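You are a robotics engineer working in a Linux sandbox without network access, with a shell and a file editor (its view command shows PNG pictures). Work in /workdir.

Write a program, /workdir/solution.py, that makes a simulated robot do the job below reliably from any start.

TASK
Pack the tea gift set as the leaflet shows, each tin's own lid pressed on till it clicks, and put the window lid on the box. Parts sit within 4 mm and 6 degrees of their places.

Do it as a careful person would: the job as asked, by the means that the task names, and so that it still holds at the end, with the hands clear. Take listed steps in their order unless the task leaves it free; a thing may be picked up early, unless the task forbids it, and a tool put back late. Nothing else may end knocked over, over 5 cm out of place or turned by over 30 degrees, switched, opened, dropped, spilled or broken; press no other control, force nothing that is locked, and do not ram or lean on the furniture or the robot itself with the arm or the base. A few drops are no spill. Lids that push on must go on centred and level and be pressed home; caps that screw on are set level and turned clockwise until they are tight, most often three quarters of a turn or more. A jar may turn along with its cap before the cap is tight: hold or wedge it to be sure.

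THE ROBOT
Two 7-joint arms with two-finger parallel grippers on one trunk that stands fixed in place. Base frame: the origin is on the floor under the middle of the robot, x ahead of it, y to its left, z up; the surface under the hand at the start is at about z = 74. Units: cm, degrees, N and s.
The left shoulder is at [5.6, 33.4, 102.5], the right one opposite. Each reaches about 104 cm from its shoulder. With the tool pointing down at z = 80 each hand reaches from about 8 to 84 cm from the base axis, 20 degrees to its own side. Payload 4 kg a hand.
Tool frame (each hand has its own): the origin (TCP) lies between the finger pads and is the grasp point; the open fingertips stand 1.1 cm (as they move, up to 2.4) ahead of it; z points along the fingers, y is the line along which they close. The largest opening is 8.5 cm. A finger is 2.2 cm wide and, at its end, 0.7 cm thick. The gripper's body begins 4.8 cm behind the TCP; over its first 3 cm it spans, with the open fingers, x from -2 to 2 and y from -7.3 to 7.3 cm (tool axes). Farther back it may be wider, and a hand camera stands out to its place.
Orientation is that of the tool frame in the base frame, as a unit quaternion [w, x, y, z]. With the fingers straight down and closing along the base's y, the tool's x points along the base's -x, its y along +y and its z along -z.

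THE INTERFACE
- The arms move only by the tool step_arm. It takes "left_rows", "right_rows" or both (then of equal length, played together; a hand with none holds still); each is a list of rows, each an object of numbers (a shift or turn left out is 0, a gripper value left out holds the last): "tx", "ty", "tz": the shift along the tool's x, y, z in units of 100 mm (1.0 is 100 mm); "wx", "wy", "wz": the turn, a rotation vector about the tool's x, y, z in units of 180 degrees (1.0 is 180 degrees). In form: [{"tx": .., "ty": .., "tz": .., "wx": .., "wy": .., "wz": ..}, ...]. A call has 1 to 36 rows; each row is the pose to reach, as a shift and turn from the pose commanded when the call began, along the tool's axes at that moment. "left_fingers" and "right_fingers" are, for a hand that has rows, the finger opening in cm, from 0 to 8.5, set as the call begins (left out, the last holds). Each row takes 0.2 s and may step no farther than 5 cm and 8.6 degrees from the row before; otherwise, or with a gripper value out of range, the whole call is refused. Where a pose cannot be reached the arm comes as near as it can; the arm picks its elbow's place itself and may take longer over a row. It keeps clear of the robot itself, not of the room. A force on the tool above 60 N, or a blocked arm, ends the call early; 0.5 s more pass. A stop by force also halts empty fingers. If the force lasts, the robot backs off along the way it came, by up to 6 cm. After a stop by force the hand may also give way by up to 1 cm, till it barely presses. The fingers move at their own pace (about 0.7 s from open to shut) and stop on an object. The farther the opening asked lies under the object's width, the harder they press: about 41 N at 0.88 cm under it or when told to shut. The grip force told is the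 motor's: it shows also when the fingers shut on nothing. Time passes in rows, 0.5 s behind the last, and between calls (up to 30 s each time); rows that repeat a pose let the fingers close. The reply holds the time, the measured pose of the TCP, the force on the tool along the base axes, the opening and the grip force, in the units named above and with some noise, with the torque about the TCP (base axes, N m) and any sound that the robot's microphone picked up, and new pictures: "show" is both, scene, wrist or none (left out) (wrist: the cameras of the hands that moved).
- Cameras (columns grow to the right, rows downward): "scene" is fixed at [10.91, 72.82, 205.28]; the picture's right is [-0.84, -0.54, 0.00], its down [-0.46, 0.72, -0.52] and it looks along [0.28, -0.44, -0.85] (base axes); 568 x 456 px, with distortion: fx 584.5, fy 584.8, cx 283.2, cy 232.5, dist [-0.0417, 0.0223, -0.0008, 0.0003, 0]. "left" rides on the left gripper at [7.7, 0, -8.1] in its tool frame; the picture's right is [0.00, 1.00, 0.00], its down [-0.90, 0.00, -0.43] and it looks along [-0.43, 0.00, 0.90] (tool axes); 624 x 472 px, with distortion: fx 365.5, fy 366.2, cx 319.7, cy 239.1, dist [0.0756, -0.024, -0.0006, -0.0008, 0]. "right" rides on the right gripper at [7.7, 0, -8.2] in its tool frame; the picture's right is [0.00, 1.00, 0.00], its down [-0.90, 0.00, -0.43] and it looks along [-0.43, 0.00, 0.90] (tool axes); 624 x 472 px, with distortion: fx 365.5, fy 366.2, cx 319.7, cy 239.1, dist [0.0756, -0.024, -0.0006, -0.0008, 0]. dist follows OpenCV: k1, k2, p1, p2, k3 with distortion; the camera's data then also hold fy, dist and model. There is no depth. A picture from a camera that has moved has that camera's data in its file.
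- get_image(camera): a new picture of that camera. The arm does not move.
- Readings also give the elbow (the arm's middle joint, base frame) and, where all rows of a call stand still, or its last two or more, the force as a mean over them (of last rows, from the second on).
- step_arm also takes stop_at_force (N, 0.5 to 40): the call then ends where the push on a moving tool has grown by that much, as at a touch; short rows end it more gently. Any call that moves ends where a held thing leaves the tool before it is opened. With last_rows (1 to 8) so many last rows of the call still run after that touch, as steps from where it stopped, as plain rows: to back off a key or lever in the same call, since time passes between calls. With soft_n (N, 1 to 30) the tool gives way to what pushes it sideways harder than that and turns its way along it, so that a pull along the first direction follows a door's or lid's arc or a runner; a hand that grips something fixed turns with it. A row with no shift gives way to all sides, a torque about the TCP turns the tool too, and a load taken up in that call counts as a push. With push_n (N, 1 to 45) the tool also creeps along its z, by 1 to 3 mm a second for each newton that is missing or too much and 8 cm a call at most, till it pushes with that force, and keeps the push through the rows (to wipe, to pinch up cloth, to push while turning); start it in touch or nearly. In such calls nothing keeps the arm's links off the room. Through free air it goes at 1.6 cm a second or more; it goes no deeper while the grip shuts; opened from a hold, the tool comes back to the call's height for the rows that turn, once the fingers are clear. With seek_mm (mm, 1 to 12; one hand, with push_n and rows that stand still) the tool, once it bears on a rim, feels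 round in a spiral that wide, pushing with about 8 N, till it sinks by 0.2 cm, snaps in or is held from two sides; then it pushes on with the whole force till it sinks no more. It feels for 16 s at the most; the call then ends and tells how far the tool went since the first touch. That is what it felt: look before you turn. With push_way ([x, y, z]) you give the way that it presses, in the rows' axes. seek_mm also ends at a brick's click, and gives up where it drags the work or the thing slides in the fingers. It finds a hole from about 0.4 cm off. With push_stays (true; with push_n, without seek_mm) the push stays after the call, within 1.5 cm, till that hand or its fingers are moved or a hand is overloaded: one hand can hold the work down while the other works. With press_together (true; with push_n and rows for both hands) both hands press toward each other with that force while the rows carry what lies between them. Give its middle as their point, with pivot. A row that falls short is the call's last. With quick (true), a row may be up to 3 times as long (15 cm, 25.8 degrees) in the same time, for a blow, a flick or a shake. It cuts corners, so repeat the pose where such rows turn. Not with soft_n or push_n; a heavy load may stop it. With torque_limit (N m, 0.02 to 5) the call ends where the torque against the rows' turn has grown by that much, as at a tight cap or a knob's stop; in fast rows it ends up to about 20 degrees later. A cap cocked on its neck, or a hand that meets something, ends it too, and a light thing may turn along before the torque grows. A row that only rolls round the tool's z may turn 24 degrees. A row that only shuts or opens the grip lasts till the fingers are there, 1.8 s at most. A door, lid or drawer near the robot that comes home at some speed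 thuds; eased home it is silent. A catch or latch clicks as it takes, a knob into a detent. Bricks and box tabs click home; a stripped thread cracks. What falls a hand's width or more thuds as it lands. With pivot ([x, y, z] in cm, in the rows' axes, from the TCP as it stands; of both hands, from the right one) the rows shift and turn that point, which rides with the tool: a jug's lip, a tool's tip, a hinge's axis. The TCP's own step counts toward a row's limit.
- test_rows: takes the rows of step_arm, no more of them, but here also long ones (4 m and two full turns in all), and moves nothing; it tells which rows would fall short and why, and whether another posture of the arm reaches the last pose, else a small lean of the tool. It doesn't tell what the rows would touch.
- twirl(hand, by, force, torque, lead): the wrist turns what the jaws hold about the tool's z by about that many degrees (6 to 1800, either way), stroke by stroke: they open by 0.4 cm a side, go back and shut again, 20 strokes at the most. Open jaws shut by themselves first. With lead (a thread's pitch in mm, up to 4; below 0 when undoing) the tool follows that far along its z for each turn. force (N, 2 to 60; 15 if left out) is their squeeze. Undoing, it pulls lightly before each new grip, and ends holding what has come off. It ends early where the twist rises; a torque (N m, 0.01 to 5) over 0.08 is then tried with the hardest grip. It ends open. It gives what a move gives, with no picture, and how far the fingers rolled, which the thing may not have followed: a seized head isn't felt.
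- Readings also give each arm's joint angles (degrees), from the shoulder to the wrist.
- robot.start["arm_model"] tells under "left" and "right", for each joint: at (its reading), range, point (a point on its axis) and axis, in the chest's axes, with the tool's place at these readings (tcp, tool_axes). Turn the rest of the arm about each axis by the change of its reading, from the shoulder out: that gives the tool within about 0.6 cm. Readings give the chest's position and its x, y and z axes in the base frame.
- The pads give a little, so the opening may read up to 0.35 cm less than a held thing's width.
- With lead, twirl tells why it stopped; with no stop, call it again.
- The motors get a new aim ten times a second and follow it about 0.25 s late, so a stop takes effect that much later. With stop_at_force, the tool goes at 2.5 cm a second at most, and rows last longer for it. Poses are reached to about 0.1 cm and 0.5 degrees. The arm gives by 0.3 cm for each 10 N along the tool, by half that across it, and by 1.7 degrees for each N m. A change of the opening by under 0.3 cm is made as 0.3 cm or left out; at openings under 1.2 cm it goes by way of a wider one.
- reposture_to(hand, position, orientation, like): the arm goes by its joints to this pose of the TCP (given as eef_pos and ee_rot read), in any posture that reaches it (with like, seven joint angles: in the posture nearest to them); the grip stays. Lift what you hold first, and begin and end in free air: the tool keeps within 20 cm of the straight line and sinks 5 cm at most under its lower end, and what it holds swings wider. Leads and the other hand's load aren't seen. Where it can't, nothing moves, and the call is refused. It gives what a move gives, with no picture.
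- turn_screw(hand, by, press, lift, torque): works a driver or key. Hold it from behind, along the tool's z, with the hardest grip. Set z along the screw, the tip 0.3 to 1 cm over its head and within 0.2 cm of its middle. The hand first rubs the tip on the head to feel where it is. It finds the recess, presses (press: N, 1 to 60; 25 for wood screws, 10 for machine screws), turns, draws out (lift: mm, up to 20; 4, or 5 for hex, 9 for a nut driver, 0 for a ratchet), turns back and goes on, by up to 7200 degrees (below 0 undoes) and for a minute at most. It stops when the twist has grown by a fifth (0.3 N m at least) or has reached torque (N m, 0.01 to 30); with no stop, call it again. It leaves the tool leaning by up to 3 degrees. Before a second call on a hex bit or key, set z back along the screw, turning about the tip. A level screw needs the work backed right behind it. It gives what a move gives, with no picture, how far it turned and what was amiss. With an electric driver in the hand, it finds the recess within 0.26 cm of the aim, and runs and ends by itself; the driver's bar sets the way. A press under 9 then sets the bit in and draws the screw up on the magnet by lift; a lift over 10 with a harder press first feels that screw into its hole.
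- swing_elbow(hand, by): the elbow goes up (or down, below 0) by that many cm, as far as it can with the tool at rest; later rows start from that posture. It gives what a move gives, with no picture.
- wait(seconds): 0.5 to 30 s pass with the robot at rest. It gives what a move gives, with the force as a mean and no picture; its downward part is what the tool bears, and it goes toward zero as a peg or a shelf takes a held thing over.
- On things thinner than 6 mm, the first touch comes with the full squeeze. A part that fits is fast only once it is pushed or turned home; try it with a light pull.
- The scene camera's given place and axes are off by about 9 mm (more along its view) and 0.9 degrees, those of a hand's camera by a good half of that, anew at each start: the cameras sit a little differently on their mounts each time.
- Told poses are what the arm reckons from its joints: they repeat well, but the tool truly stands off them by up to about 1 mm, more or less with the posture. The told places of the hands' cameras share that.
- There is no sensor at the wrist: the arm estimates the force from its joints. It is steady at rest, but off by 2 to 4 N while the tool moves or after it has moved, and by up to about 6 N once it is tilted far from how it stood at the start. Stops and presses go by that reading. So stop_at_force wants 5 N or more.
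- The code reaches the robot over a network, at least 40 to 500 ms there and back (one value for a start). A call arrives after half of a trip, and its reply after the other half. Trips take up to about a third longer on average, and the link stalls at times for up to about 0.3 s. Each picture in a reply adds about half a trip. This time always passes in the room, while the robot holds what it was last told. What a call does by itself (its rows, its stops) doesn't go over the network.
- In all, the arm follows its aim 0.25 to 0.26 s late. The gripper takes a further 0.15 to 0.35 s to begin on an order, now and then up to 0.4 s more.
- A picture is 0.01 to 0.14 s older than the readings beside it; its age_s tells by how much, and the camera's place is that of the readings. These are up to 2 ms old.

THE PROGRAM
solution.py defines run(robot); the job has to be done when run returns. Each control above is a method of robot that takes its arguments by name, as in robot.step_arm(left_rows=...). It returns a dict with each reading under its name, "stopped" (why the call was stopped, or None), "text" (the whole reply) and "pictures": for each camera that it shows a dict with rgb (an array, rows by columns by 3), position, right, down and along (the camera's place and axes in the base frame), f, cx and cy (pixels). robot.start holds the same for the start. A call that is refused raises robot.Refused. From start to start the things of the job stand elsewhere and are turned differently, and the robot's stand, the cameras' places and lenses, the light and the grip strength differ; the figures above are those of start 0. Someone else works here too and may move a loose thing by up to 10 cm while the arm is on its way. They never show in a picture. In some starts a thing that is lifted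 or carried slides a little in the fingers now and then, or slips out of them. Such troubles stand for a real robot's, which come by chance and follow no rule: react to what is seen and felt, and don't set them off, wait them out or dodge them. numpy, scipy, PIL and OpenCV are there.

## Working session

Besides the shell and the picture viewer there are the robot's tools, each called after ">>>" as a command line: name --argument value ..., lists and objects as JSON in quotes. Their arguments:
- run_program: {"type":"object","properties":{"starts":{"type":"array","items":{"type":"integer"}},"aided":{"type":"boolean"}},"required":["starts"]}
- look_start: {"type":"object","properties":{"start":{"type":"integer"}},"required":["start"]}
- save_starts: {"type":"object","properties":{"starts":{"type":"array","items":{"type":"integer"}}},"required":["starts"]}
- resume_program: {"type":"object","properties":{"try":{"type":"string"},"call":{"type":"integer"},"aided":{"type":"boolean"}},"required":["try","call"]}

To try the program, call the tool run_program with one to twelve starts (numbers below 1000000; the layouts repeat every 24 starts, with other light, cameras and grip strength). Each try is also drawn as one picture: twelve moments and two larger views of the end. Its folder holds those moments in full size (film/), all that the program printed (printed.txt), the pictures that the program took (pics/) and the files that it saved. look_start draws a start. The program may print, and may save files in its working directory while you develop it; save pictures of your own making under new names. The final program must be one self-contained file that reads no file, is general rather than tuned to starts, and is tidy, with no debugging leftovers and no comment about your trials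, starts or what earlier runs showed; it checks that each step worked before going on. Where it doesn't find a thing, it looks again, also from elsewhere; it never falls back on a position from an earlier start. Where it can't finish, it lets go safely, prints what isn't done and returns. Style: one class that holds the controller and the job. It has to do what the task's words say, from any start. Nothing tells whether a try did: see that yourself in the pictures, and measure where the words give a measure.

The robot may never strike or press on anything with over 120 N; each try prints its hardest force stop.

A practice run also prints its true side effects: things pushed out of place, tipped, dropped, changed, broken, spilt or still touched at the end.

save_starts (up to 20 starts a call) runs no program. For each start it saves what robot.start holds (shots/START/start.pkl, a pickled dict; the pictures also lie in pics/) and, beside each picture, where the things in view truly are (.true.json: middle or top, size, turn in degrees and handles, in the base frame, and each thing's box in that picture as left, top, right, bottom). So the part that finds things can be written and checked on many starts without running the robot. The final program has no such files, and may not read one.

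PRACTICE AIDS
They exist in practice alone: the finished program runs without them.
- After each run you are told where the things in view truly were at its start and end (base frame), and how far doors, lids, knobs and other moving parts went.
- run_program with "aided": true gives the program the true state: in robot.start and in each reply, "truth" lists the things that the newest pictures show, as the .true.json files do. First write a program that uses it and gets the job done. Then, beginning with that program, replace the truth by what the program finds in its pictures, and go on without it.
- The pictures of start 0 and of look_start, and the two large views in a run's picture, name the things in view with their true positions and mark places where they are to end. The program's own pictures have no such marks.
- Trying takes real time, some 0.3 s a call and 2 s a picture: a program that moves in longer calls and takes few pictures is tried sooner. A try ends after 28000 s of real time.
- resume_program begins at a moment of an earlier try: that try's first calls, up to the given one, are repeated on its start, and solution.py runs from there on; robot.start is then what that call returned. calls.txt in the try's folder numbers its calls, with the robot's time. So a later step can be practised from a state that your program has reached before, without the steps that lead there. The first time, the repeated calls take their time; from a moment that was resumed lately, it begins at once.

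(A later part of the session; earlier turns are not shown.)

View /workdir/view/scenes0.png

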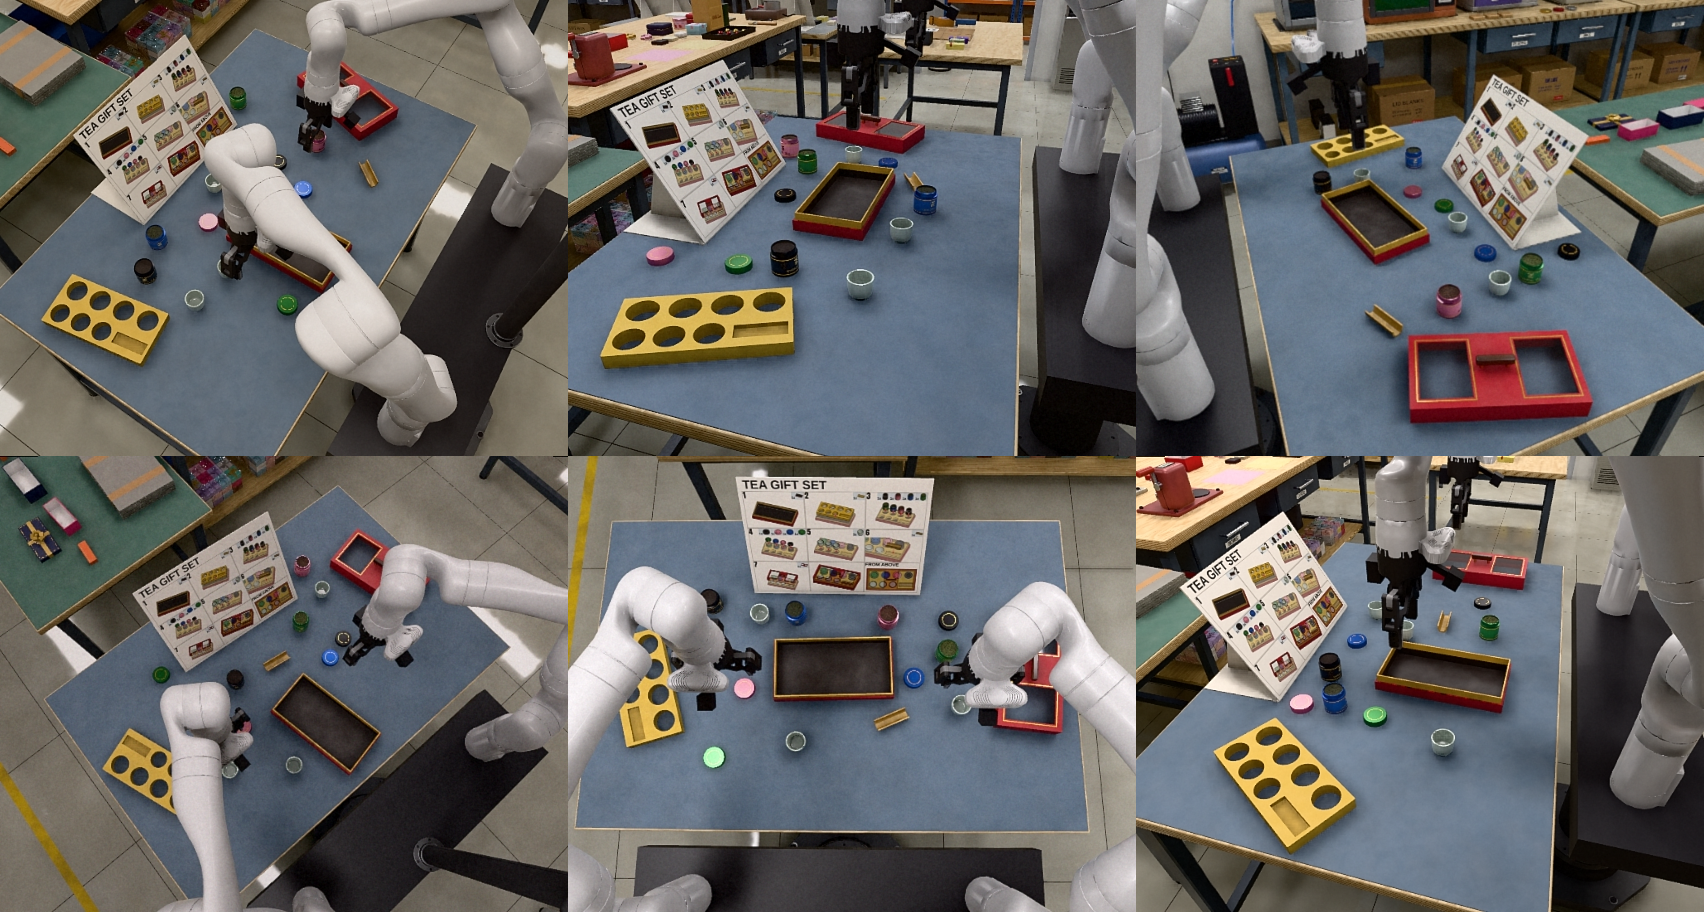

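```bash
cd /workdir; cat > lib_truth.py <<'E'
import json,pickle
def truth(i):
    T={}
    for c in ['scene','left','right']:
        for t in json.load(open(f'/workdir/shots/{i%24}/pics/000_{c}.true.json'))['things']:
            T[(t['name'],tuple(t['centre']))]=t
    return [T[k] for k in sorted(T)]
E
python3 -c "
from lib_truth import *
import numpy as np
import itertools
allp=[]
for i in range(24):
    T=truth(i)
    g={t['name']:t for t in T}
    s=[t for t in T if t['size'][0]<9]
    dm=min(np.hypot(*(np.array(a['centre'][:2])-b['centre'][:2])) for a,b in itertools.combinations(s,2))
    allp+=[t['centre'][:2] for t in s]
    print(i,len(T),[(n[:4],g[n]['centre'][:2],g[n]['yaw']) for n in ['tea set box','foam insert','window lid','leaflet'] if n in g],round(dm,1), set(k for t in T for k in t)-{'name','centre','size','yaw','tilt','foot_top_z','box'},set(t['tilt'] for t in T))
allp=np.array(allp);print(allp.min(0),allp.max(0))
print(set((t['name'],tuple(t['size']),tuple(t['foot_top_z'])) for i in range(24) for t in truth(i)))
for n in ['jasmine','oolong','rose','smoked']:
  for k in ['tea tin','tin lid']:
    print(n,k,[ (round(t['centre'][0]),round(t['centre'][1])) for i in range(24) for t in truth(i) if t['name']==n+' '+k])
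print([ (round(t['centre'][0]),round(t['centre'][1])) for i in range(24) for t in truth(i) if t['name']=='bamboo scoop'])
print([ (round(t['centre'][0]),round(t['centre'][1])) for i in range(24) for t in truth(i) if t['name']=='tasting cup'])
"
```

```text
0 15 [('tea ', [50.5, 7.4], 0.0), ('foam', [76.1, 48.8], -170.0), ('wind', [62.9, -45.0], -19.0)] 10.0 set() {0}
1 16 [('tea ', [57.7, 3.4], -91.0), ('foam', [66.9, 50.6], -157.0), ('wind', [64.0, -40.9], 165.0), ('leaf', [89.7, 7.0], -90.0)] 8.8 set() {0}
2 15 [('tea ', [50.8, 3.2], 101.0), ('foam', [59.4, 45.0], 11.0), ('wind', [55.5, -49.9], 160.0)] 8.4 set() {0}
3 15 [('tea ', [39.7, -2.5], 10.0), ('foam', [59.8, 43.2], 20.0), ('wind', [65.1, -48.9], 12.0)] 7.6 set() {0}
4 15 [('tea ', [58.5, 1.6], -89.0), ('foam', [54.0, 47.6], -163.0), ('wind', [58.0, -45.8], 173.0)] 8.7 set() {0}
5 15 [('tea ', [46.4, 11.8], 179.0), ('foam', [69.0, 48.0], 148.0), ('wind', [46.7, -44.5], 0.0)] 7.5 set() {0}
6 15 [('tea ', [59.4, -3.2], -90.0), ('foam', [69.4, 41.4], 26.0), ('wind', [62.6, -50.6], 2.0)] 8.5 set() {0}
7 15 [('tea ', [61.1, -0.6], -89.0), ('foam', [53.7, 42.0], -5.0), ('wind', [63.3, -50.1], -167.0)] 8.7 set() {0}
8 15 [('tea ', [64.6, 6.3], -101.0), ('foam', [64.8, 50.6], -177.0), ('wind', [65.5, -39.8], 179.0)] 8.3 set() {0}
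9 15 [('tea ', [64.3, -1.0], -90.0), ('foam', [80.8, 36.8], 163.0), ('wind', [66.4, -51.6], -3.0)] 9.4 set() {0}
10 15 [('tea ', [59.8, -1.3], -88.0), ('foam', [76.0, 40.8], -174.0), ('wind', [54.4, -49.0], -16.0)] 8.7 set() {0}
11 15 [('tea ', [59.2, -4.1], -180.0), ('foam', [61.9, 39.3], 17.0), ('wind', [68.2, -56.0], 1.0)] 7.8 set() {0}
12 15 [('tea ', [46.7, -3.6], 161.0), ('foam', [62.3, 36.6], 177.0), ('wind', [66.7, -52.8], -180.0)] 9.3 set() {0}
13 15 [('tea ', [57.8, 0.5], -90.0), ('foam', [50.7, 43.0], 171.0), ('wind', [62.3, -50.9], 173.0)] 9.0 set() {0}
14 15 [('tea ', [63.5, -3.0], -90.0), ('foam', [77.0, 34.1], -178.0), ('wind', [70.8, -43.8], 177.0)] 8.9 set() {0}
15 16 [('tea ', [47.8, -6.7], 13.0), ('foam', [51.4, 44.8], 1.0), ('wind', [51.1, -50.5], 14.0), ('leaf', [89.7, -3.0], -90.0)] 8.9 set() {0}
16 15 [('tea ', [49.8, 0.5], -81.0), ('foam', [70.8, 44.8], 17.0), ('wind', [81.3, -45.0], -15.0)] 8.4 set() {0}
17 14 [('tea ', [56.2, -5.2], -92.0), ('foam', [73.7, 42.5], 171.0), ('wind', [56.4, -48.6], 20.0)] 7.8 set() {0}
18 15 [('tea ', [59.1, 7.4], -90.0), ('foam', [63.2, 51.7], -4.0), ('wind', [64.3, -32.7], -11.0)] 8.5 set() {0}
19 16 [('tea ', [58.5, 7.0], -90.0), ('foam', [66.5, 47.2], 79.0), ('wind', [68.3, -41.2], 10.0), ('leaf', [88.7, 6.8], -88.0)] 7.7 set() {0}
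20 15 [('tea ', [52.2, 5.1], -167.0), ('foam', [70.0, 43.7], -4.0), ('wind', [79.4, -50.4], 22.0)] 8.1 set() {0}
21 15 [('tea ', [54.2, 2.5], -169.0), ('foam', [82.3, 54.9], -15.0), ('wind', [79.6, -37.5], 2.0)] 7.9 set() {0}
22 15 [('tea ', [40.8, -3.0], -137.0), ('foam', [64.5, 43.8], 9.0), ('wind', [65.3, -45.5], 10.0)] 7.7 set() {0}
23 16 [('tea ', [58.1, -2.3], -92.0), ('foam', [69.2, 45.0], 13.0), ('wind', [79.8, -48.6], 5.0), ('leaf', [89.1, -4.6], -91.0)] 8.4 set() {0}
[ 32.  -45.6] [89.7 42. ]
{('smoked tin lid', (5.0, 5.0, 1.3), (74.0, 75.3)), ('window lid', (28.8, 15.0, 6.5), (74.0, 80.5)), ('tasting cup', (4.6, 4.3, 3.8), (74.0, 77.8)), ('oolong tin lid', (5.0, 5.0, 1.3), (74.0, 75.3)), ('bamboo scoop', (8.0, 2.7, 1.9), (74.0, 75.9)), ('rose tea tin', (5.0, 5.0, 5.2), (74.0, 79.2)), ('leaflet', (42.0, 19.3, 26.5), (74.0, 100.5)), ('jasmine tin lid', (5.0, 5.0, 1.3), (74.0, 75.3)), ('jasmine tea tin', (5.0, 5.0, 5.2), (74.0, 79.2)), ('oolong tea tin', (5.0, 5.0, 5.2), (74.0, 79.2)), ('tea set box', (28.8, 15.0, 4.0), (74.0, 78.0)), ('smoked tea tin', (5.0, 5.0, 5.2), (74.0, 79.2)), ('foam insert', (27.2, 13.4, 2.4), (74.0, 76.4)), ('rose tin lid', (5.0, 5.0, 1.3), (74.0, 75.3))}
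jasmine tea tin [(90, -26), (73, -12), (76, -29), (68, -18), (63, -26), (39, -9), (75, -12), (73, -21), (38, -6), (58, -35), (78, -32), (67, -27), (58, -23), (55, -31), (78, -7), (73, -40), (67, -3), (78, -38), (73, 0), (72, -17), (52, -28), (76, -1), (66, 0), (53, -46)]
jasmine tin lid [(42, 22), (70, 33), (70, 3), (83, 25), (37, 30), (58, 28), (62, 19), (64, 27), (73, 34), (71, 20), (86, 26), (70, 23), (64, 19), (43, 27), (42, 30), (33, 20), (67, 20), (46, 28), (78, 34), (40, 28), (52, 27), (58, 19), (63, 26), (72, 0)]
oolong tea tin [(80, 25), (41, 2), (72, 28), (65, 23), (72, 11), (67, 27), (43, 29), (74, 15), (39, 34), (48, 4), (48, 19), (75, 11), (72, 10), (71, -4), (64, 19), (65, 10), (76, 21), (70, -2), (66, 26), (45, 17), (73, -7), (77, 30), (45, 27), (62, 21)]
oolong tin lid [(56, -9), (54, -21), (71, -19), (54, -17), (56, -18), (72, 3), (54, -25), (44, -18), (49, -8), (44, -11), (57, -24), (50, -19), (75, -15), (70, -28), (57, -27), (54, -33), (44, -26), (69, -14), (53, -16), (63, -16), (77, 5), (58, -17), (72, -11), (59, -27)]
rose tea tin [(61, -25), (82, -21), (56, -32), (82, -31), (71, -12), (69, -26), (43, -32), (74, 1), (70, -17), (71, -22), (73, -14), (53, -30), (67, -29), (74, -16), (43, -20), (72, -11), (85, -28), (57, -32), (72, -10), (44, -19), (70, -20), (66, -12), (89, -22), (50, -27)]
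rose tin lid [(72, 13), (86, 35), (65, 12), (54, 16), (54, 23), (75, 28), (74, 11), (76, 27), (48, 18), (59, 39), (39, 3), (45, 23), (55, 18), (40, -5), (78, 2), (70, 34), (76, 6), (59, 16), (58, 31), (40, 6), (88, 28), (75, 19), (72, 10), (52, 28)]
smoked tea tin [(76, 34), (62, 32), (43, 24), (66, 9), (76, 32), (73, 17), (70, 19), (38, 24), (65, 28), (49, 22), (64, 22), (85, 19), (74, 20), (71, 13), (79, 19), (36, 10), (66, 11), (72, 14), (48, 33), (72, 7), (75, 27), (54, 39), (72, 20), (72, -9)]
smoked tin lid [(67, -14), (73, 4), (89, -26), (56, -24), (71, -27), (43, -25), (67, -34), (81, -33), (54, -20), (60, -26), (49, -27), (79, -41), (73, -37), (65, -36), (78, -30), (71, -29), (63, -26), (42, -6), (64, -12), (56, -15), (60, -12), (76, -19), (69, -25), (82, -34)]
[(44, -23), (45, -10), (42, -30), (63, -4), (46, -12), (52, -12), (43, -12), (55, -23), (47, -29), (48, -24), (44, -10), (73, -18), (40, -31), (37, -17), (44, -9), (39, -26), (53, -29), (72, -24), (46, -1), (41, -26), (46, -10), (50, -27), (45, -30), (45, -40)]
[(59, 22), (60, 34), (77, 3), (43, 15), (46, 35), (63, -21), (54, 23), (68, -30), (69, -7), (36, 12), (47, 27), (72, -30), (41, 10), (49, -29), (72, 20), (42, 33), (60, -3), (71, -11), (38, 12), (63, -23), (74, 2), (46, -2), (52, 20), (61, 19), (49, 27), (77, -20), (82, 33), (62, 20), (78, -9), (80, 2), (52, 29), (73, 1), (73, 19), (58, 15), (65, 11), (75, -29), (46, 19), (46, -21), (70, -5), (36, 12), (59, -23), (67, 25), (41, 2), (46, 11), (67, -29), (60, 18), (63, -25), (88, 37), (62, 27), (64, -12), (82, 28), (71, 5), (78, 27), (32, -16), (39, 15), (75, 12), (43, 42), (63, 27), (66, -26), (60, -20), (60, 30), (73, 17), (45, 20), (57, 27), (79, 8), (61, 8), (62, 16), (62, -14), (42, 18), (43, -3), (67, -22)]
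```

View /workdir/view/scenes1.png

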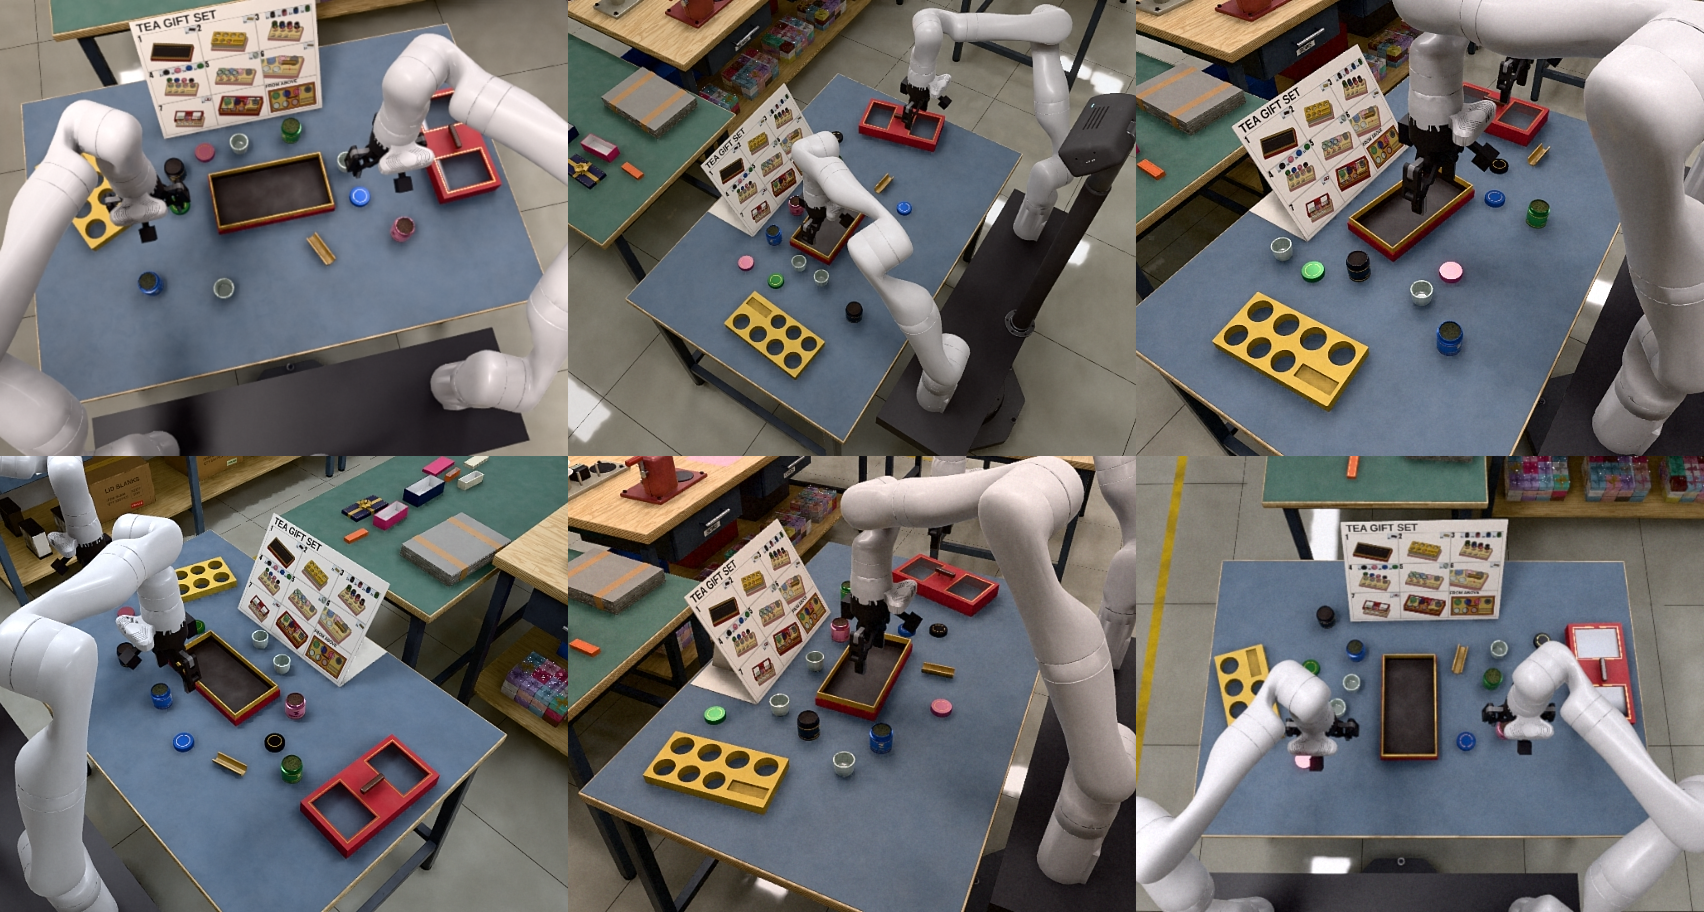

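>>> look_start --start 4

```text
time: 0.0
left_eef_pos: [50.49, 19.95, 104.97]
left_ee_rot: [0.0, 0.002, 1.0, -0.002]
left_ft_force: [0.0, 0.0, 0.0]
left_ft_torque: [0.0, 0.0, 0.0]
left_finger_gap: 8.52
left_grip_force: 0.1
left_joint angles: [-4.6, 24.9, -32.5, 78.0, 13.1, 80.8, 152.6]
left_elbow: [23.3, 35.0, 140.79]
right_eef_pos: [48.38, -24.92, 104.68]
right_ee_rot: [0.001, 0.001, 1.0, 0.001]
right_ft_force: [0.0, 0.0, 0.0]
right_ft_torque: [0.0, 0.0, 0.0]
right_finger_gap: 8.52
right_grip_force: 0.2
right_joint angles: [-31.6, 33.6, -72.4, 84.3, 31.9, 85.1, 139.4]
right_elbow: [24.9, -45.8, 137.91]
chest position: [0.01, 0.0, 102.47]
chest axes: [[1.0, -0.0002, 0.0], [0.0002, 1.0, 0.0], [0.0, 0.0, 1.0]]
pictures: runs/003_start4/pics/000_scene.png, runs/003_start4/pics/000_right.png, runs/003_start4/pics/000_left.png
```

```bash
cd /workdir; cat > solution.py <<'E'
import numpy as np, pickle
from scipy.spatial.transform import Rotation as Rot

DOWN = np.diag([-1.0, 1.0, -1.0])
def orient(yaw=0, pitch=0):
    return Rot.from_euler('z', yaw, degrees=True).as_matrix() @ Rot.from_euler('y', -pitch, degrees=True).as_matrix() @ DOWN

class C:
    def __init__(s, robot):
        s.r = robot; s.last = robot.start; s.shots=[]
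    def pose(s, h):
        q = s.last[h+'_ee_rot']
        return np.array(s.last[h+'_eef_pos']), Rot.from_quat([q[1],q[2],q[3],q[0]]).as_matrix()
    def move(s, h, p, R, show=None, **kw):
        p0, R0 = s.pose(h)
        d = R0.T @ (np.array(p)-p0); w = Rot.from_matrix(R0.T@R).as_rotvec(degrees=True)
        n = int(max(np.linalg.norm(d)/4.5, np.linalg.norm(w)/8))+1
        rows=[dict(zip(['tx','ty','tz','wx','wy','wz'], map(float,np.r_[d/10, w/180]*k/n))) for k in list(range(1,n+1))+[n]]
        a={h+'_rows':rows}; a.update(kw)
        if show: a['show']=show
        s.last = s.r.step_arm(**a)
        print(h,p,'->',s.last[h+'_eef_pos'],s.last[h+'_joint angles'],s.last['stopped'],s.last['time'])
        if show: s.shots.append(s.last)
        return s.last

def run(robot):
    c=C(robot)
    print([k for k in robot.start], dir(robot))
    T={t['name']:t for t in robot.start['truth']}
    c.move('right',[50,-35,105],orient())
    r=c.move('left',[66,3,106],orient(0,38),show='both')
    print(r['text'])
    c.move('left',[73,-8,94],orient(0,38),show='wrist')
    c.move('left',[78,-8,106],orient(0,38),show='wrist')
    c.move('left',[76,12,100],orient(0,38),show='wrist')
    for n,h,z in [('foam insert','left',92),('tea set box','left',92),('smoked tea tin','left',83),('jasmine tin lid','left',82),('tasting cup','left',83)]:
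        x,y,_=T[n]['centre']
        if y<-10: continue
        c.move(h,[min(x,70),y,100],orient())
        c.move(h,[x+2,y,z],orient(),show='wrist')
        c.move(h,[min(x,70),y,100],orient())
    c.move('left',[50,35,105],orient())
    for n,h,z in [('window lid','right',94),('bamboo scoop','right',82),('rose tea tin','right',83),('oolong tin lid','right',82)]:
        x,y,_=T[n]['centre']
        c.move(h,[min(x,70),y,100],orient())
        c.move(h,[x+2,y,z],orient(),show='wrist')
        c.move(h,[min(x,70),y,100],orient())
E
```

```text
(no output)
```

>>> run_program --starts '[4]' --aided true

```text
start 4: the program ran to its end; ended at 61 s after 33 calls; force stops 0; side effects: none; picture: runs/004_start4/film.png
truly, at the start (base frame, cm): tea set box middle [58.5, 1.6, 76.0], turned -89.0 degrees; foam insert middle [54.0, 47.6, 75.2], turned -163.0 degrees; jasmine tea tin middle [62.7, -25.9, 76.6], turned 149.0 degrees; oolong tea tin middle [72.5, 11.0, 76.6], turned 99.0 degrees; rose tea tin middle [71.4, -11.7, 76.6], turned 34.0 degrees; smoked tea tin middle [75.6, 32.4, 76.6], turned 170.0 degrees; tasting cup middle [72.2, 19.9, 75.9], turned -149.0 degrees; tasting cup middle [49.4, -28.7, 75.9], turned 123.0 degrees; tasting cup middle [40.6, 10.0, 75.9], turned -138.0 degrees; bamboo scoop middle [46.2, -12.4, 74.9], turned -67.0 degrees; window lid middle [58.0, -45.8, 77.2], turned 173.0 degrees; jasmine tin lid middle [37.0, 29.5, 74.6], turned -92.0 degrees; oolong tin lid middle [56.5, -18.0, 74.6], turned 4.0 degrees; rose tin lid middle [53.7, 23.2, 74.6], turned -116.0 degrees; smoked tin lid middle [71.3, -27.0, 74.6], turned 139.0 degrees
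truly, at the end (base frame, cm): tea set box middle [58.5, 1.6, 76.0], turned -89.0 degrees; foam insert middle [54.0, 47.6, 75.2], turned -163.0 degrees; jasmine tea tin middle [62.7, -25.9, 76.6], turned 149.0 degrees; oolong tea tin middle [72.5, 11.0, 76.6], turned 99.0 degrees; rose tea tin middle [71.4, -11.7, 76.6], turned 34.0 degrees; smoked tea tin middle [75.6, 32.4, 76.6], turned 170.0 degrees; tasting cup middle [72.2, 19.9, 75.9], turned -149.0 degrees; tasting cup middle [49.4, -28.7, 75.9], turned 123.0 degrees; tasting cup middle [40.6, 10.0, 75.9], turned -138.0 degrees; bamboo scoop middle [46.2, -12.4, 74.9], turned -67.0 degrees; window lid middle [58.0, -45.8, 77.2], turned 173.0 degrees; jasmine tin lid middle [37.0, 29.5, 74.6], turned -92.0 degrees; oolong tin lid middle [56.5, -18.0, 74.6], turned 4.0 degrees; rose tin lid middle [53.7, 23.2, 74.6], turned -116.0 degrees; smoked tin lid middle [71.3, -27.0, 74.6], turned 139.0 degrees; leaflet middle [88.1, 0.9, 87.3], turned -91.0 degrees
ft [60.5, 1.6, 92] -> [60.51, 1.52, 91.96] [13.9, 56.7, -46.3, 51.5, 37.7, 83.5, 131.7] None 18.6
left [58.5, 1.6, 100] -> [58.46, 1.61, 100.04] [15.1, 51.2, -47.2, 46.7, 34.9, 92.3, 132.4] None 19.8
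left [70, 32.4, 100] -> [70.09, 32.44, 99.96] [-10.8, 56.3, -46.9, 34.3, 37.9, 97.9, 166.2] None 22.2
left [77.6, 32.4, 83] -> [77.56, 32.36, 83.0] [-4.3, 75.9, -41.8, 17.7, 40.4, 90.9, 172.6] None 24.1
left [70, 32.4, 100] -> [69.96, 32.5, 100.04] [-11.4, 55.9, -47.1, 35.2, 37.5, 97.4, 166.6] None 26.1
left [37.0, 29.5, 100] -> [36.97, 29.47, 99.98] [-52.8, 12.8, -69.4, 110.1, 13.3, 66.0, 158.2] None 28.5
left [39.0, 29.5, 82] -> [38.99, 29.44, 82.04] [-27.7, 34.2, -46.1, 124.5, 40.8, 37.8, 132.9] None 30.3
left [37.0, 29.5, 100] -> [37.08, 29.41, 100.03] [-53.3, 13.4, -70.7, 109.9, 14.0, 66.3, 157.4] None 32.1
left [40.6, 10.0, 100] -> [40.55, 10.05, 100.0] [-6.0, 27.9, -59.2, 93.5, 24.9, 73.0, 122.1] None 33.8
left [42.6, 10.0, 83] -> [42.57, 9.95, 83.01] [1.9, 42.5, -46.8, 105.5, 39.9, 50.1, 111.6] None 35.4
left [40.6, 10.0, 100] -> [40.63, 10.1, 100.01] [-6.1, 27.8, -59.0, 93.5, 24.7, 72.8, 122.4] None 37.0
left [50, 35, 105] -> [50.15, 34.9, 105.04] [-39.4, 29.5, -60.5, 81.8, 25.7, 83.3, 159.7] None 39.1
right [58.0, -45.8, 100] -> [58.07, -45.85, 100.07] [-42.7, 47.6, -66.1, 67.9, 42.6, 88.8, 164.8] None 40.7
right [60.0, -45.8, 94] -> [59.99, -45.84, 94.0] [-41.5, 53.1, -64.7, 70.2, 46.5, 83.2, 162.6] None 42.0
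right [58.0, -45.8, 100] -> [58.0, -45.73, 100.01] [-43.1, 47.8, -66.8, 68.2, 42.9, 88.8, 164.5] None 43.2
right [46.2, -12.4, 100] -> [46.05, -12.42, 99.86] [-11.4, 36.8, -66.8, 87.0, 34.4, 79.0, 122.3] None 45.5
right [48.2, -12.4, 82] -> [48.11, -12.39, 81.89] [-6.3, 51.3, -55.1, 98.5, 49.1, 57.7, 112.5] None 47.1
right [46.2, -12.4, 100] -> [46.18, -12.38, 100.1] [-11.6, 36.5, -66.6, 86.7, 33.8, 78.8, 122.9] None 48.9
right [70, -11.7, 100] -> [70.03, -11.74, 99.92] [14.8, 65.0, -51.6, 10.8, 48.6, 107.9, 156.1] None 51.4
right [73.4, -11.7, 83] -> [73.33, -11.79, 83.04] [9.4, 75.0, -52.3, 24.6, 49.9, 89.7, 151.6] None 52.9
right [70, -11.7, 100] -> [70.0, -11.64, 100.06] [14.8, 64.7, -50.2, 11.0, 47.0, 107.7, 156.1] None 54.7
right [56.5, -18.0, 100] -> [56.48, -18.04, 99.98] [-12.6, 45.2, -62.9, 70.0, 39.1, 86.7, 135.5] None 56.8
right [58.5, -18.0, 82] -> [58.56, -17.9, 81.98] [-11.5, 58.3, -55.4, 81.4, 49.6, 66.2, 129.3] None 58.5
right [56.5, -18.0, 100] -> [56.46, -17.96, 100.09] [-12.8, 45.0, -63.2, 70.5, 39.5, 86.2, 135.6] None 60.5
```

```bash
cd /workdir; ls -R runs/004_start4; head -c 3500 runs/004_start4/printed.txt; cat runs/004_start4/calls.txt | head -10; cat > mont.py <<'E'
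import sys,cv2,numpy as np
def mont(files,out,cols=3,scale=1.0):
    ims=[cv2.imread(f) if isinstance(f,str) else f for f in files]
    h=max(i.shape[0] for i in ims); w=max(i.shape[1] for i in ims)
    rows=(len(ims)+cols-1)//cols
    M=np.zeros((rows*h,cols*w,3),np.uint8)
    for k,i in enumerate(ims):
        i=i.copy()
        if isinstance(files[k],str): cv2.putText(i,files[k].split('/')[-1][:-4],(4,16),0,0.55,(255,255,255),2)
        M[k//cols*h:k//cols*h+i.shape[0],k%cols*w:k%cols*w+i.shape[1]]=i
    if scale!=1: M=cv2.resize(M,None,fx=scale,fy=scale,interpolation=cv2.INTER_CUBIC if scale>1 else cv2.INTER_AREA)
    cv2.imwrite(out,M)
if __name__=='__main__':
    mont(sys.argv[4:],sys.argv[1],int(sys.argv[2]),float(sys.argv[3]))
E
python3 mont.py view/a.png 2 1.4 $(ls runs/004_start4/pics/*left.png | sed -n 2,5p)
```

```text
runs/004_start4:
calls.txt
film
film.png
pics
printed.txt
solution.py

runs/004_start4/film:
00_0s.png
01_4s.png
02_9s.png
03_14s.png
04_20s.png
05_26s.png
06_32s.png
07_39s.png
08_46s.png
09_51s.png
10_57s.png
11_61s.png

runs/004_start4/pics:
000_left.json
000_left.png
000_right.json
000_right.png
000_scene.json
000_scene.png
002_left.json
002_left.png
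002_scene.json
002_scene.png
003_left.json
003_left.png
004_left.json
004_left.png
005_left.json
005_left.png
008_left.json
008_left.png
012_left.json
012_left.png
016_left.json
016_left.png
020_left.json
020_left.png
024_left.json
024_left.png
029_right.json
029_right.png
033_right.json
033_right.png
037_right.json
037_right.png
041_right.json
041_right.png
['stopped', 'text', 'time', 'left_eef_pos', 'left_ee_rot', 'left_ft_force', 'left_ft_torque', 'left_finger_gap', 'left_grip_force', 'left_joint angles', 'left_elbow', 'right_eef_pos', 'right_ee_rot', 'right_ft_force', 'right_ft_torque', 'right_finger_gap', 'right_grip_force', 'right_joint angles', 'right_elbow', 'chest position', 'chest axes', 'truth', 'pictures', 'arm_model'] ['Refused', '__class__', '__delattr__', '__dict__', '__dir__', '__doc__', '__eq__', '__firstlineno__', '__format__', '__ge__', '__getattr__', '__getattribute__', '__getstate__', '__gt__', '__hash__', '__init__', '__init_subclass__', '__le__', '__lt__', '__module__', '__ne__', '__new__', '__reduce__', '__reduce_ex__', '__repr__', '__setattr__', '__sizeof__', '__static_attributes__', '__str__', '__subclasshook__', '__weakref__', '_answer', '_n', 'start']
right [50, -35, 105] -> [49.95, -35.0, 104.95] [-44.1, 35.3, -73.6, 82.2, 33.7, 86.9, 151.9] None 1.4
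left [66, 3, 106] -> [66.0, 3.06, 106.01] [23.5, 31.0, -21.2, 76.5, 45.2, 50.9, 118.8] None 3.5
time: 3.5
left_eef_pos: [66.0, 3.06, 106.01]
left_ee_rot: [0.326, 0.0, 0.945, -0.001]
left_ft_force: [-0.4, -0.4, -2.7]
left_ft_torque: [0.1, -0.11, -0.08]
left_finger_gap: 8.52
left_grip_force: 0.0
left_joint angles: [23.5, 31.0, -21.2, 76.5, 45.2, 50.9, 118.8]
left_elbow: [25.92, 24.97, 138.7]
right_eef_pos: [49.95, -34.96, 104.96]
right_ee_rot: [0.001, 0.001, 1.0, 0.001]
right_ft_force: [2.1, 3.8, -0.4]
right_ft_torque: [-0.6, 0.39, 0.09]
right_finger_gap: 8.52
right_grip_force: 0.1
right_joint angles: [-44.0, 35.3, -73.5, 82.2, 33.7, 86.9, 151.9]
right_elbow: [22.4, -50.32, 137.2]
left joints allow a turn about the tool's z of: [60.0, -360.0]
chest position: [0.01, 0.0, 102.47]
chest axes: [[1.0, 0.0, 0.0], [0.0, 1.0, 0.0], [0.0, 0.0, 1.0]]
left [73, -8, 94] -> [73.03, -7.93, 93.88] [33.6, 53.7, -16.9, 55.3, 50.1, 51.5, 114.3] None 5.3
left [78, -8, 106] -> [77.98, -8.05, 106.08] [34.8, 60.6, -21.2, 17.8, 43.9, 73.9, 137.9] None 6.8
left [76, 12, 100] -> [76.0, 12.07, 99.92] [9.7, 40.2, -23.7, 72.8, 47.2, 41.6, 127.7] None 9.0
left [54.0, 47.6, 100] -> [54.08, 47.6, 100.0] [-46.4, 39.2, -56.1, 75.8, 32.1, 81.5, 172.2] None 11.8
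left [56.0, 47.6, 92] -> [56.11, 47.62, 91.95] [-43.9, 45.5, -52.4, 80.4, 36.5, 71.9, 168.8] None 13.0
left [54.0, 47.6, 100] -> [54.0, 47.58, 100.08] [-46.5, 38.7, -55.7, 76.2, 31.6, 81.0, 172.0] None 14.3
left [58.5, 1.6, 100] -> [58.51, 1.63, 100.03] [15.7, 51.3, -46.1, 45.8, 34.2, 92.9, 132.9] None 17.4
left [60.5, 1.6, 92] -> [60.51, 1.52, 91.96] [13.9, 56.7, -46.3, 51.5, 37.7, 83.5, 131.7] None 18.6
left [58.5, 1.6, 100] -> [58.46, 1.61, 100.04] [15.1, 51.2, -47.2, 46.7, 34.9, 92.3, 132.4] None 19.8
left [70, 32.4, 100] -> [70.09, 32.44, 99.96] [-10.8, 56.3, -46.9, 34.3, 37.9, 97.9, 166.2] None 22.2
left [77.6, 32.4, 83] -> [77.56, 32.36, 83.0] [-4.3, 75.9, -41.8, 17.7, 40.4, 90.9, 172.6] None 24.1
left [70, 32.4, 100] -> [69.96, 32.5, 100.04] [-11.4, 55.9, -47.1, 35.2, 37.5, 97.4, 166.6] None 26.1
left [37.0, 29.5, 100] -> [36.97, 29.47, 99.98] [-52.8, 12.8, -69.4, 110.1, 13.3, 66.0, 158.2] None 28.5
left [39.0, 29.5, 82] -> [38.99, 29.44, 82.04] [-27.7, 34.2, -46.1, 124.5, 40.8, 37.8, 132.9] None 30.3
left [37.0, 29.5, 100] -> [37.08, 29.41, 100.03] [-53.3, 13.4, -70.7, 109.9, 14.0, 66.3, 157.4] None 32.1
left [40.6, 10.0, 100] -> [40.55, 10.05, 100.0] [-6.0, 27.9, -59.2, 93.5, 24.9, 73.0, 122.1] None 33.8
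left [42.6, 10.0, 83] -> [42.57, 9.95, 83.01] [1.9, 42.5, -46.8, 105.5, 39.9, 50.1 1.4 s step_arm
2 3.5 s step_arm
3 5.3 s step_arm
4 6.8 s step_arm
5 9.0 s step_arm
6 11.8 s step_arm
7 13.0 s step_arm
8 14.3 s step_arm
9 17.4 s step_arm
10 18.6 s step_arm
```

View /workdir/view/a.png

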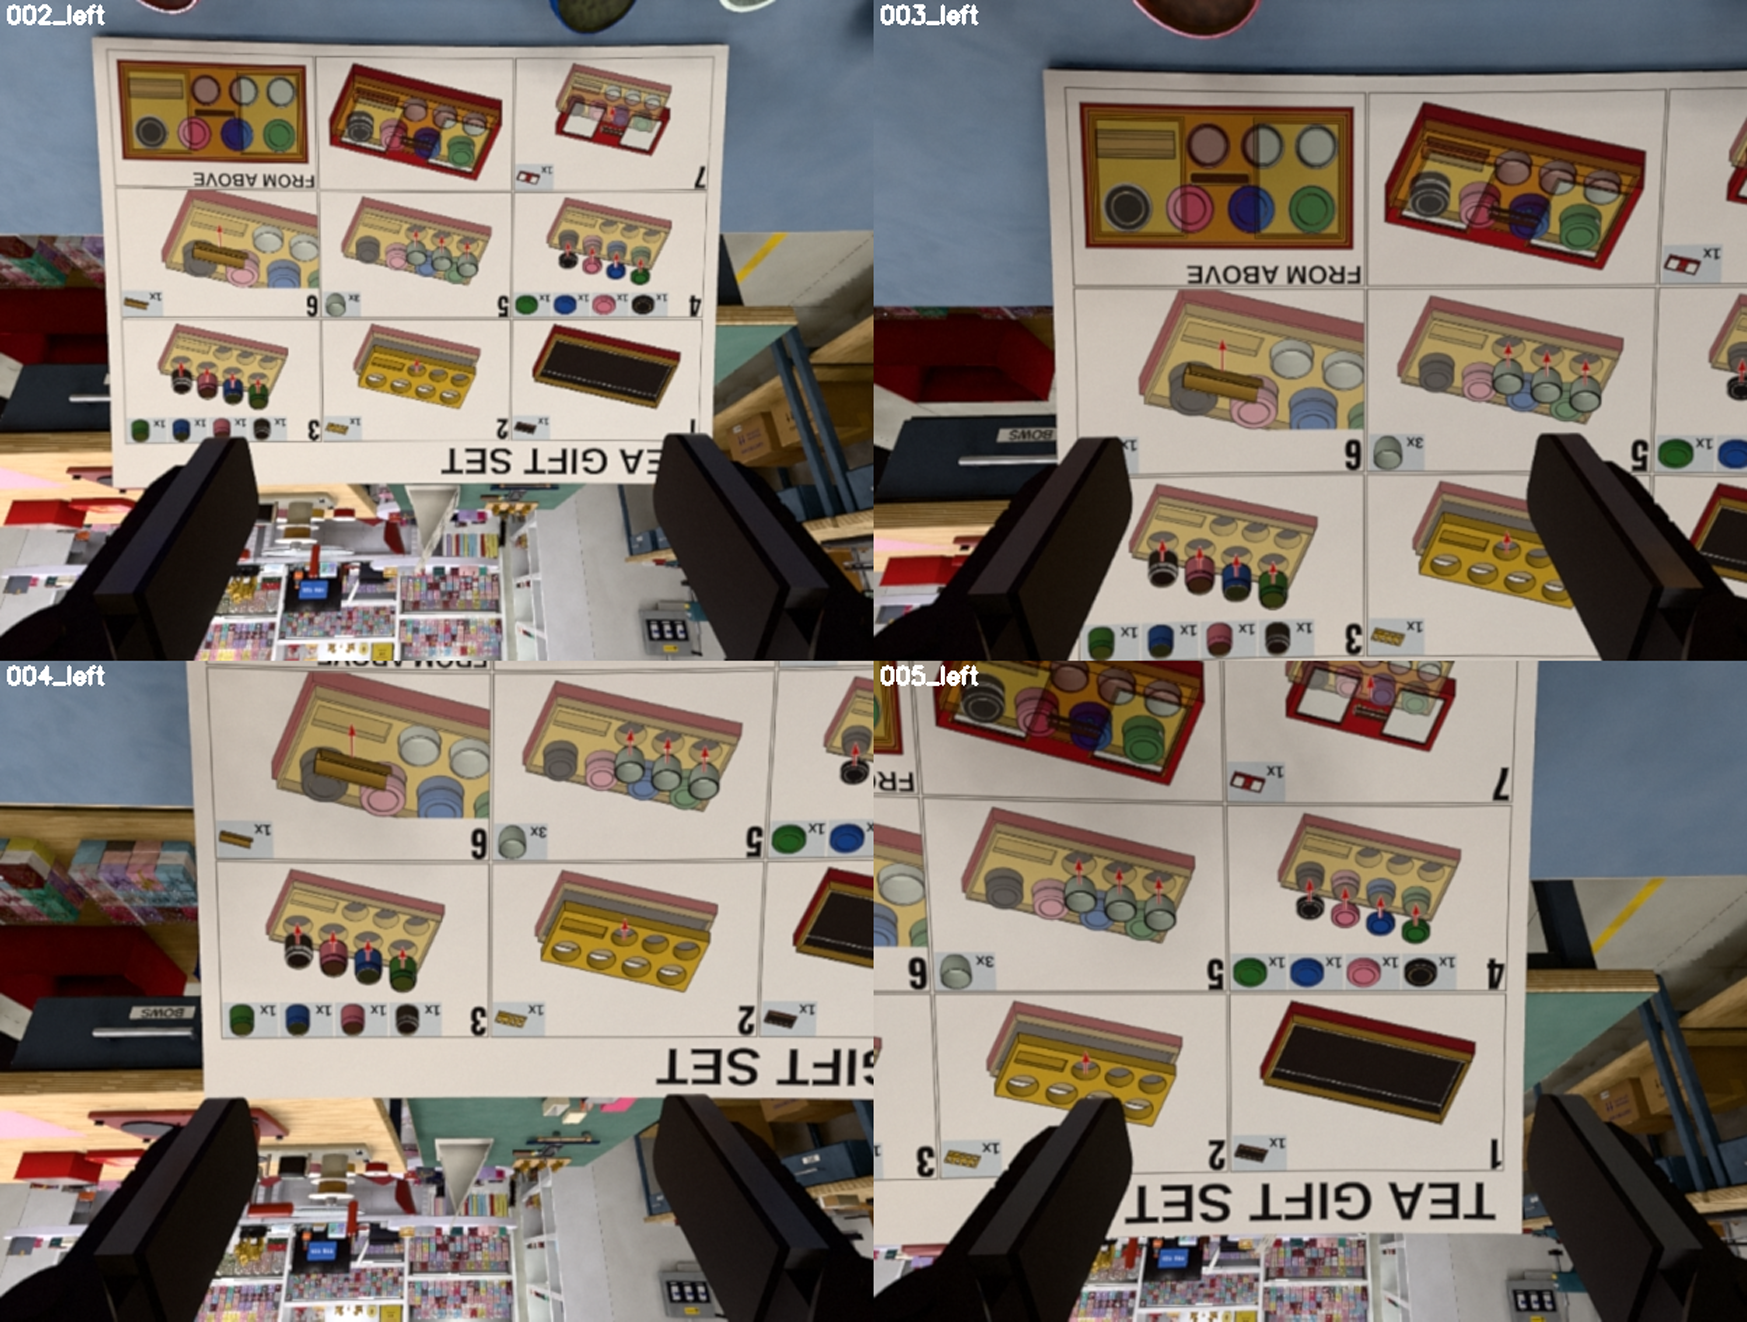

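```bash
cd /workdir; P=runs/004_start4/pics; python3 mont.py view/a.png 3 1 $P/008_left.png $P/012_left.png $P/016_left.png $P/020_left.png $P/024_left.png $P/029_right.png $P/033_right.png $P/037_right.png $P/041_right.png
```

```text
(no output)
```

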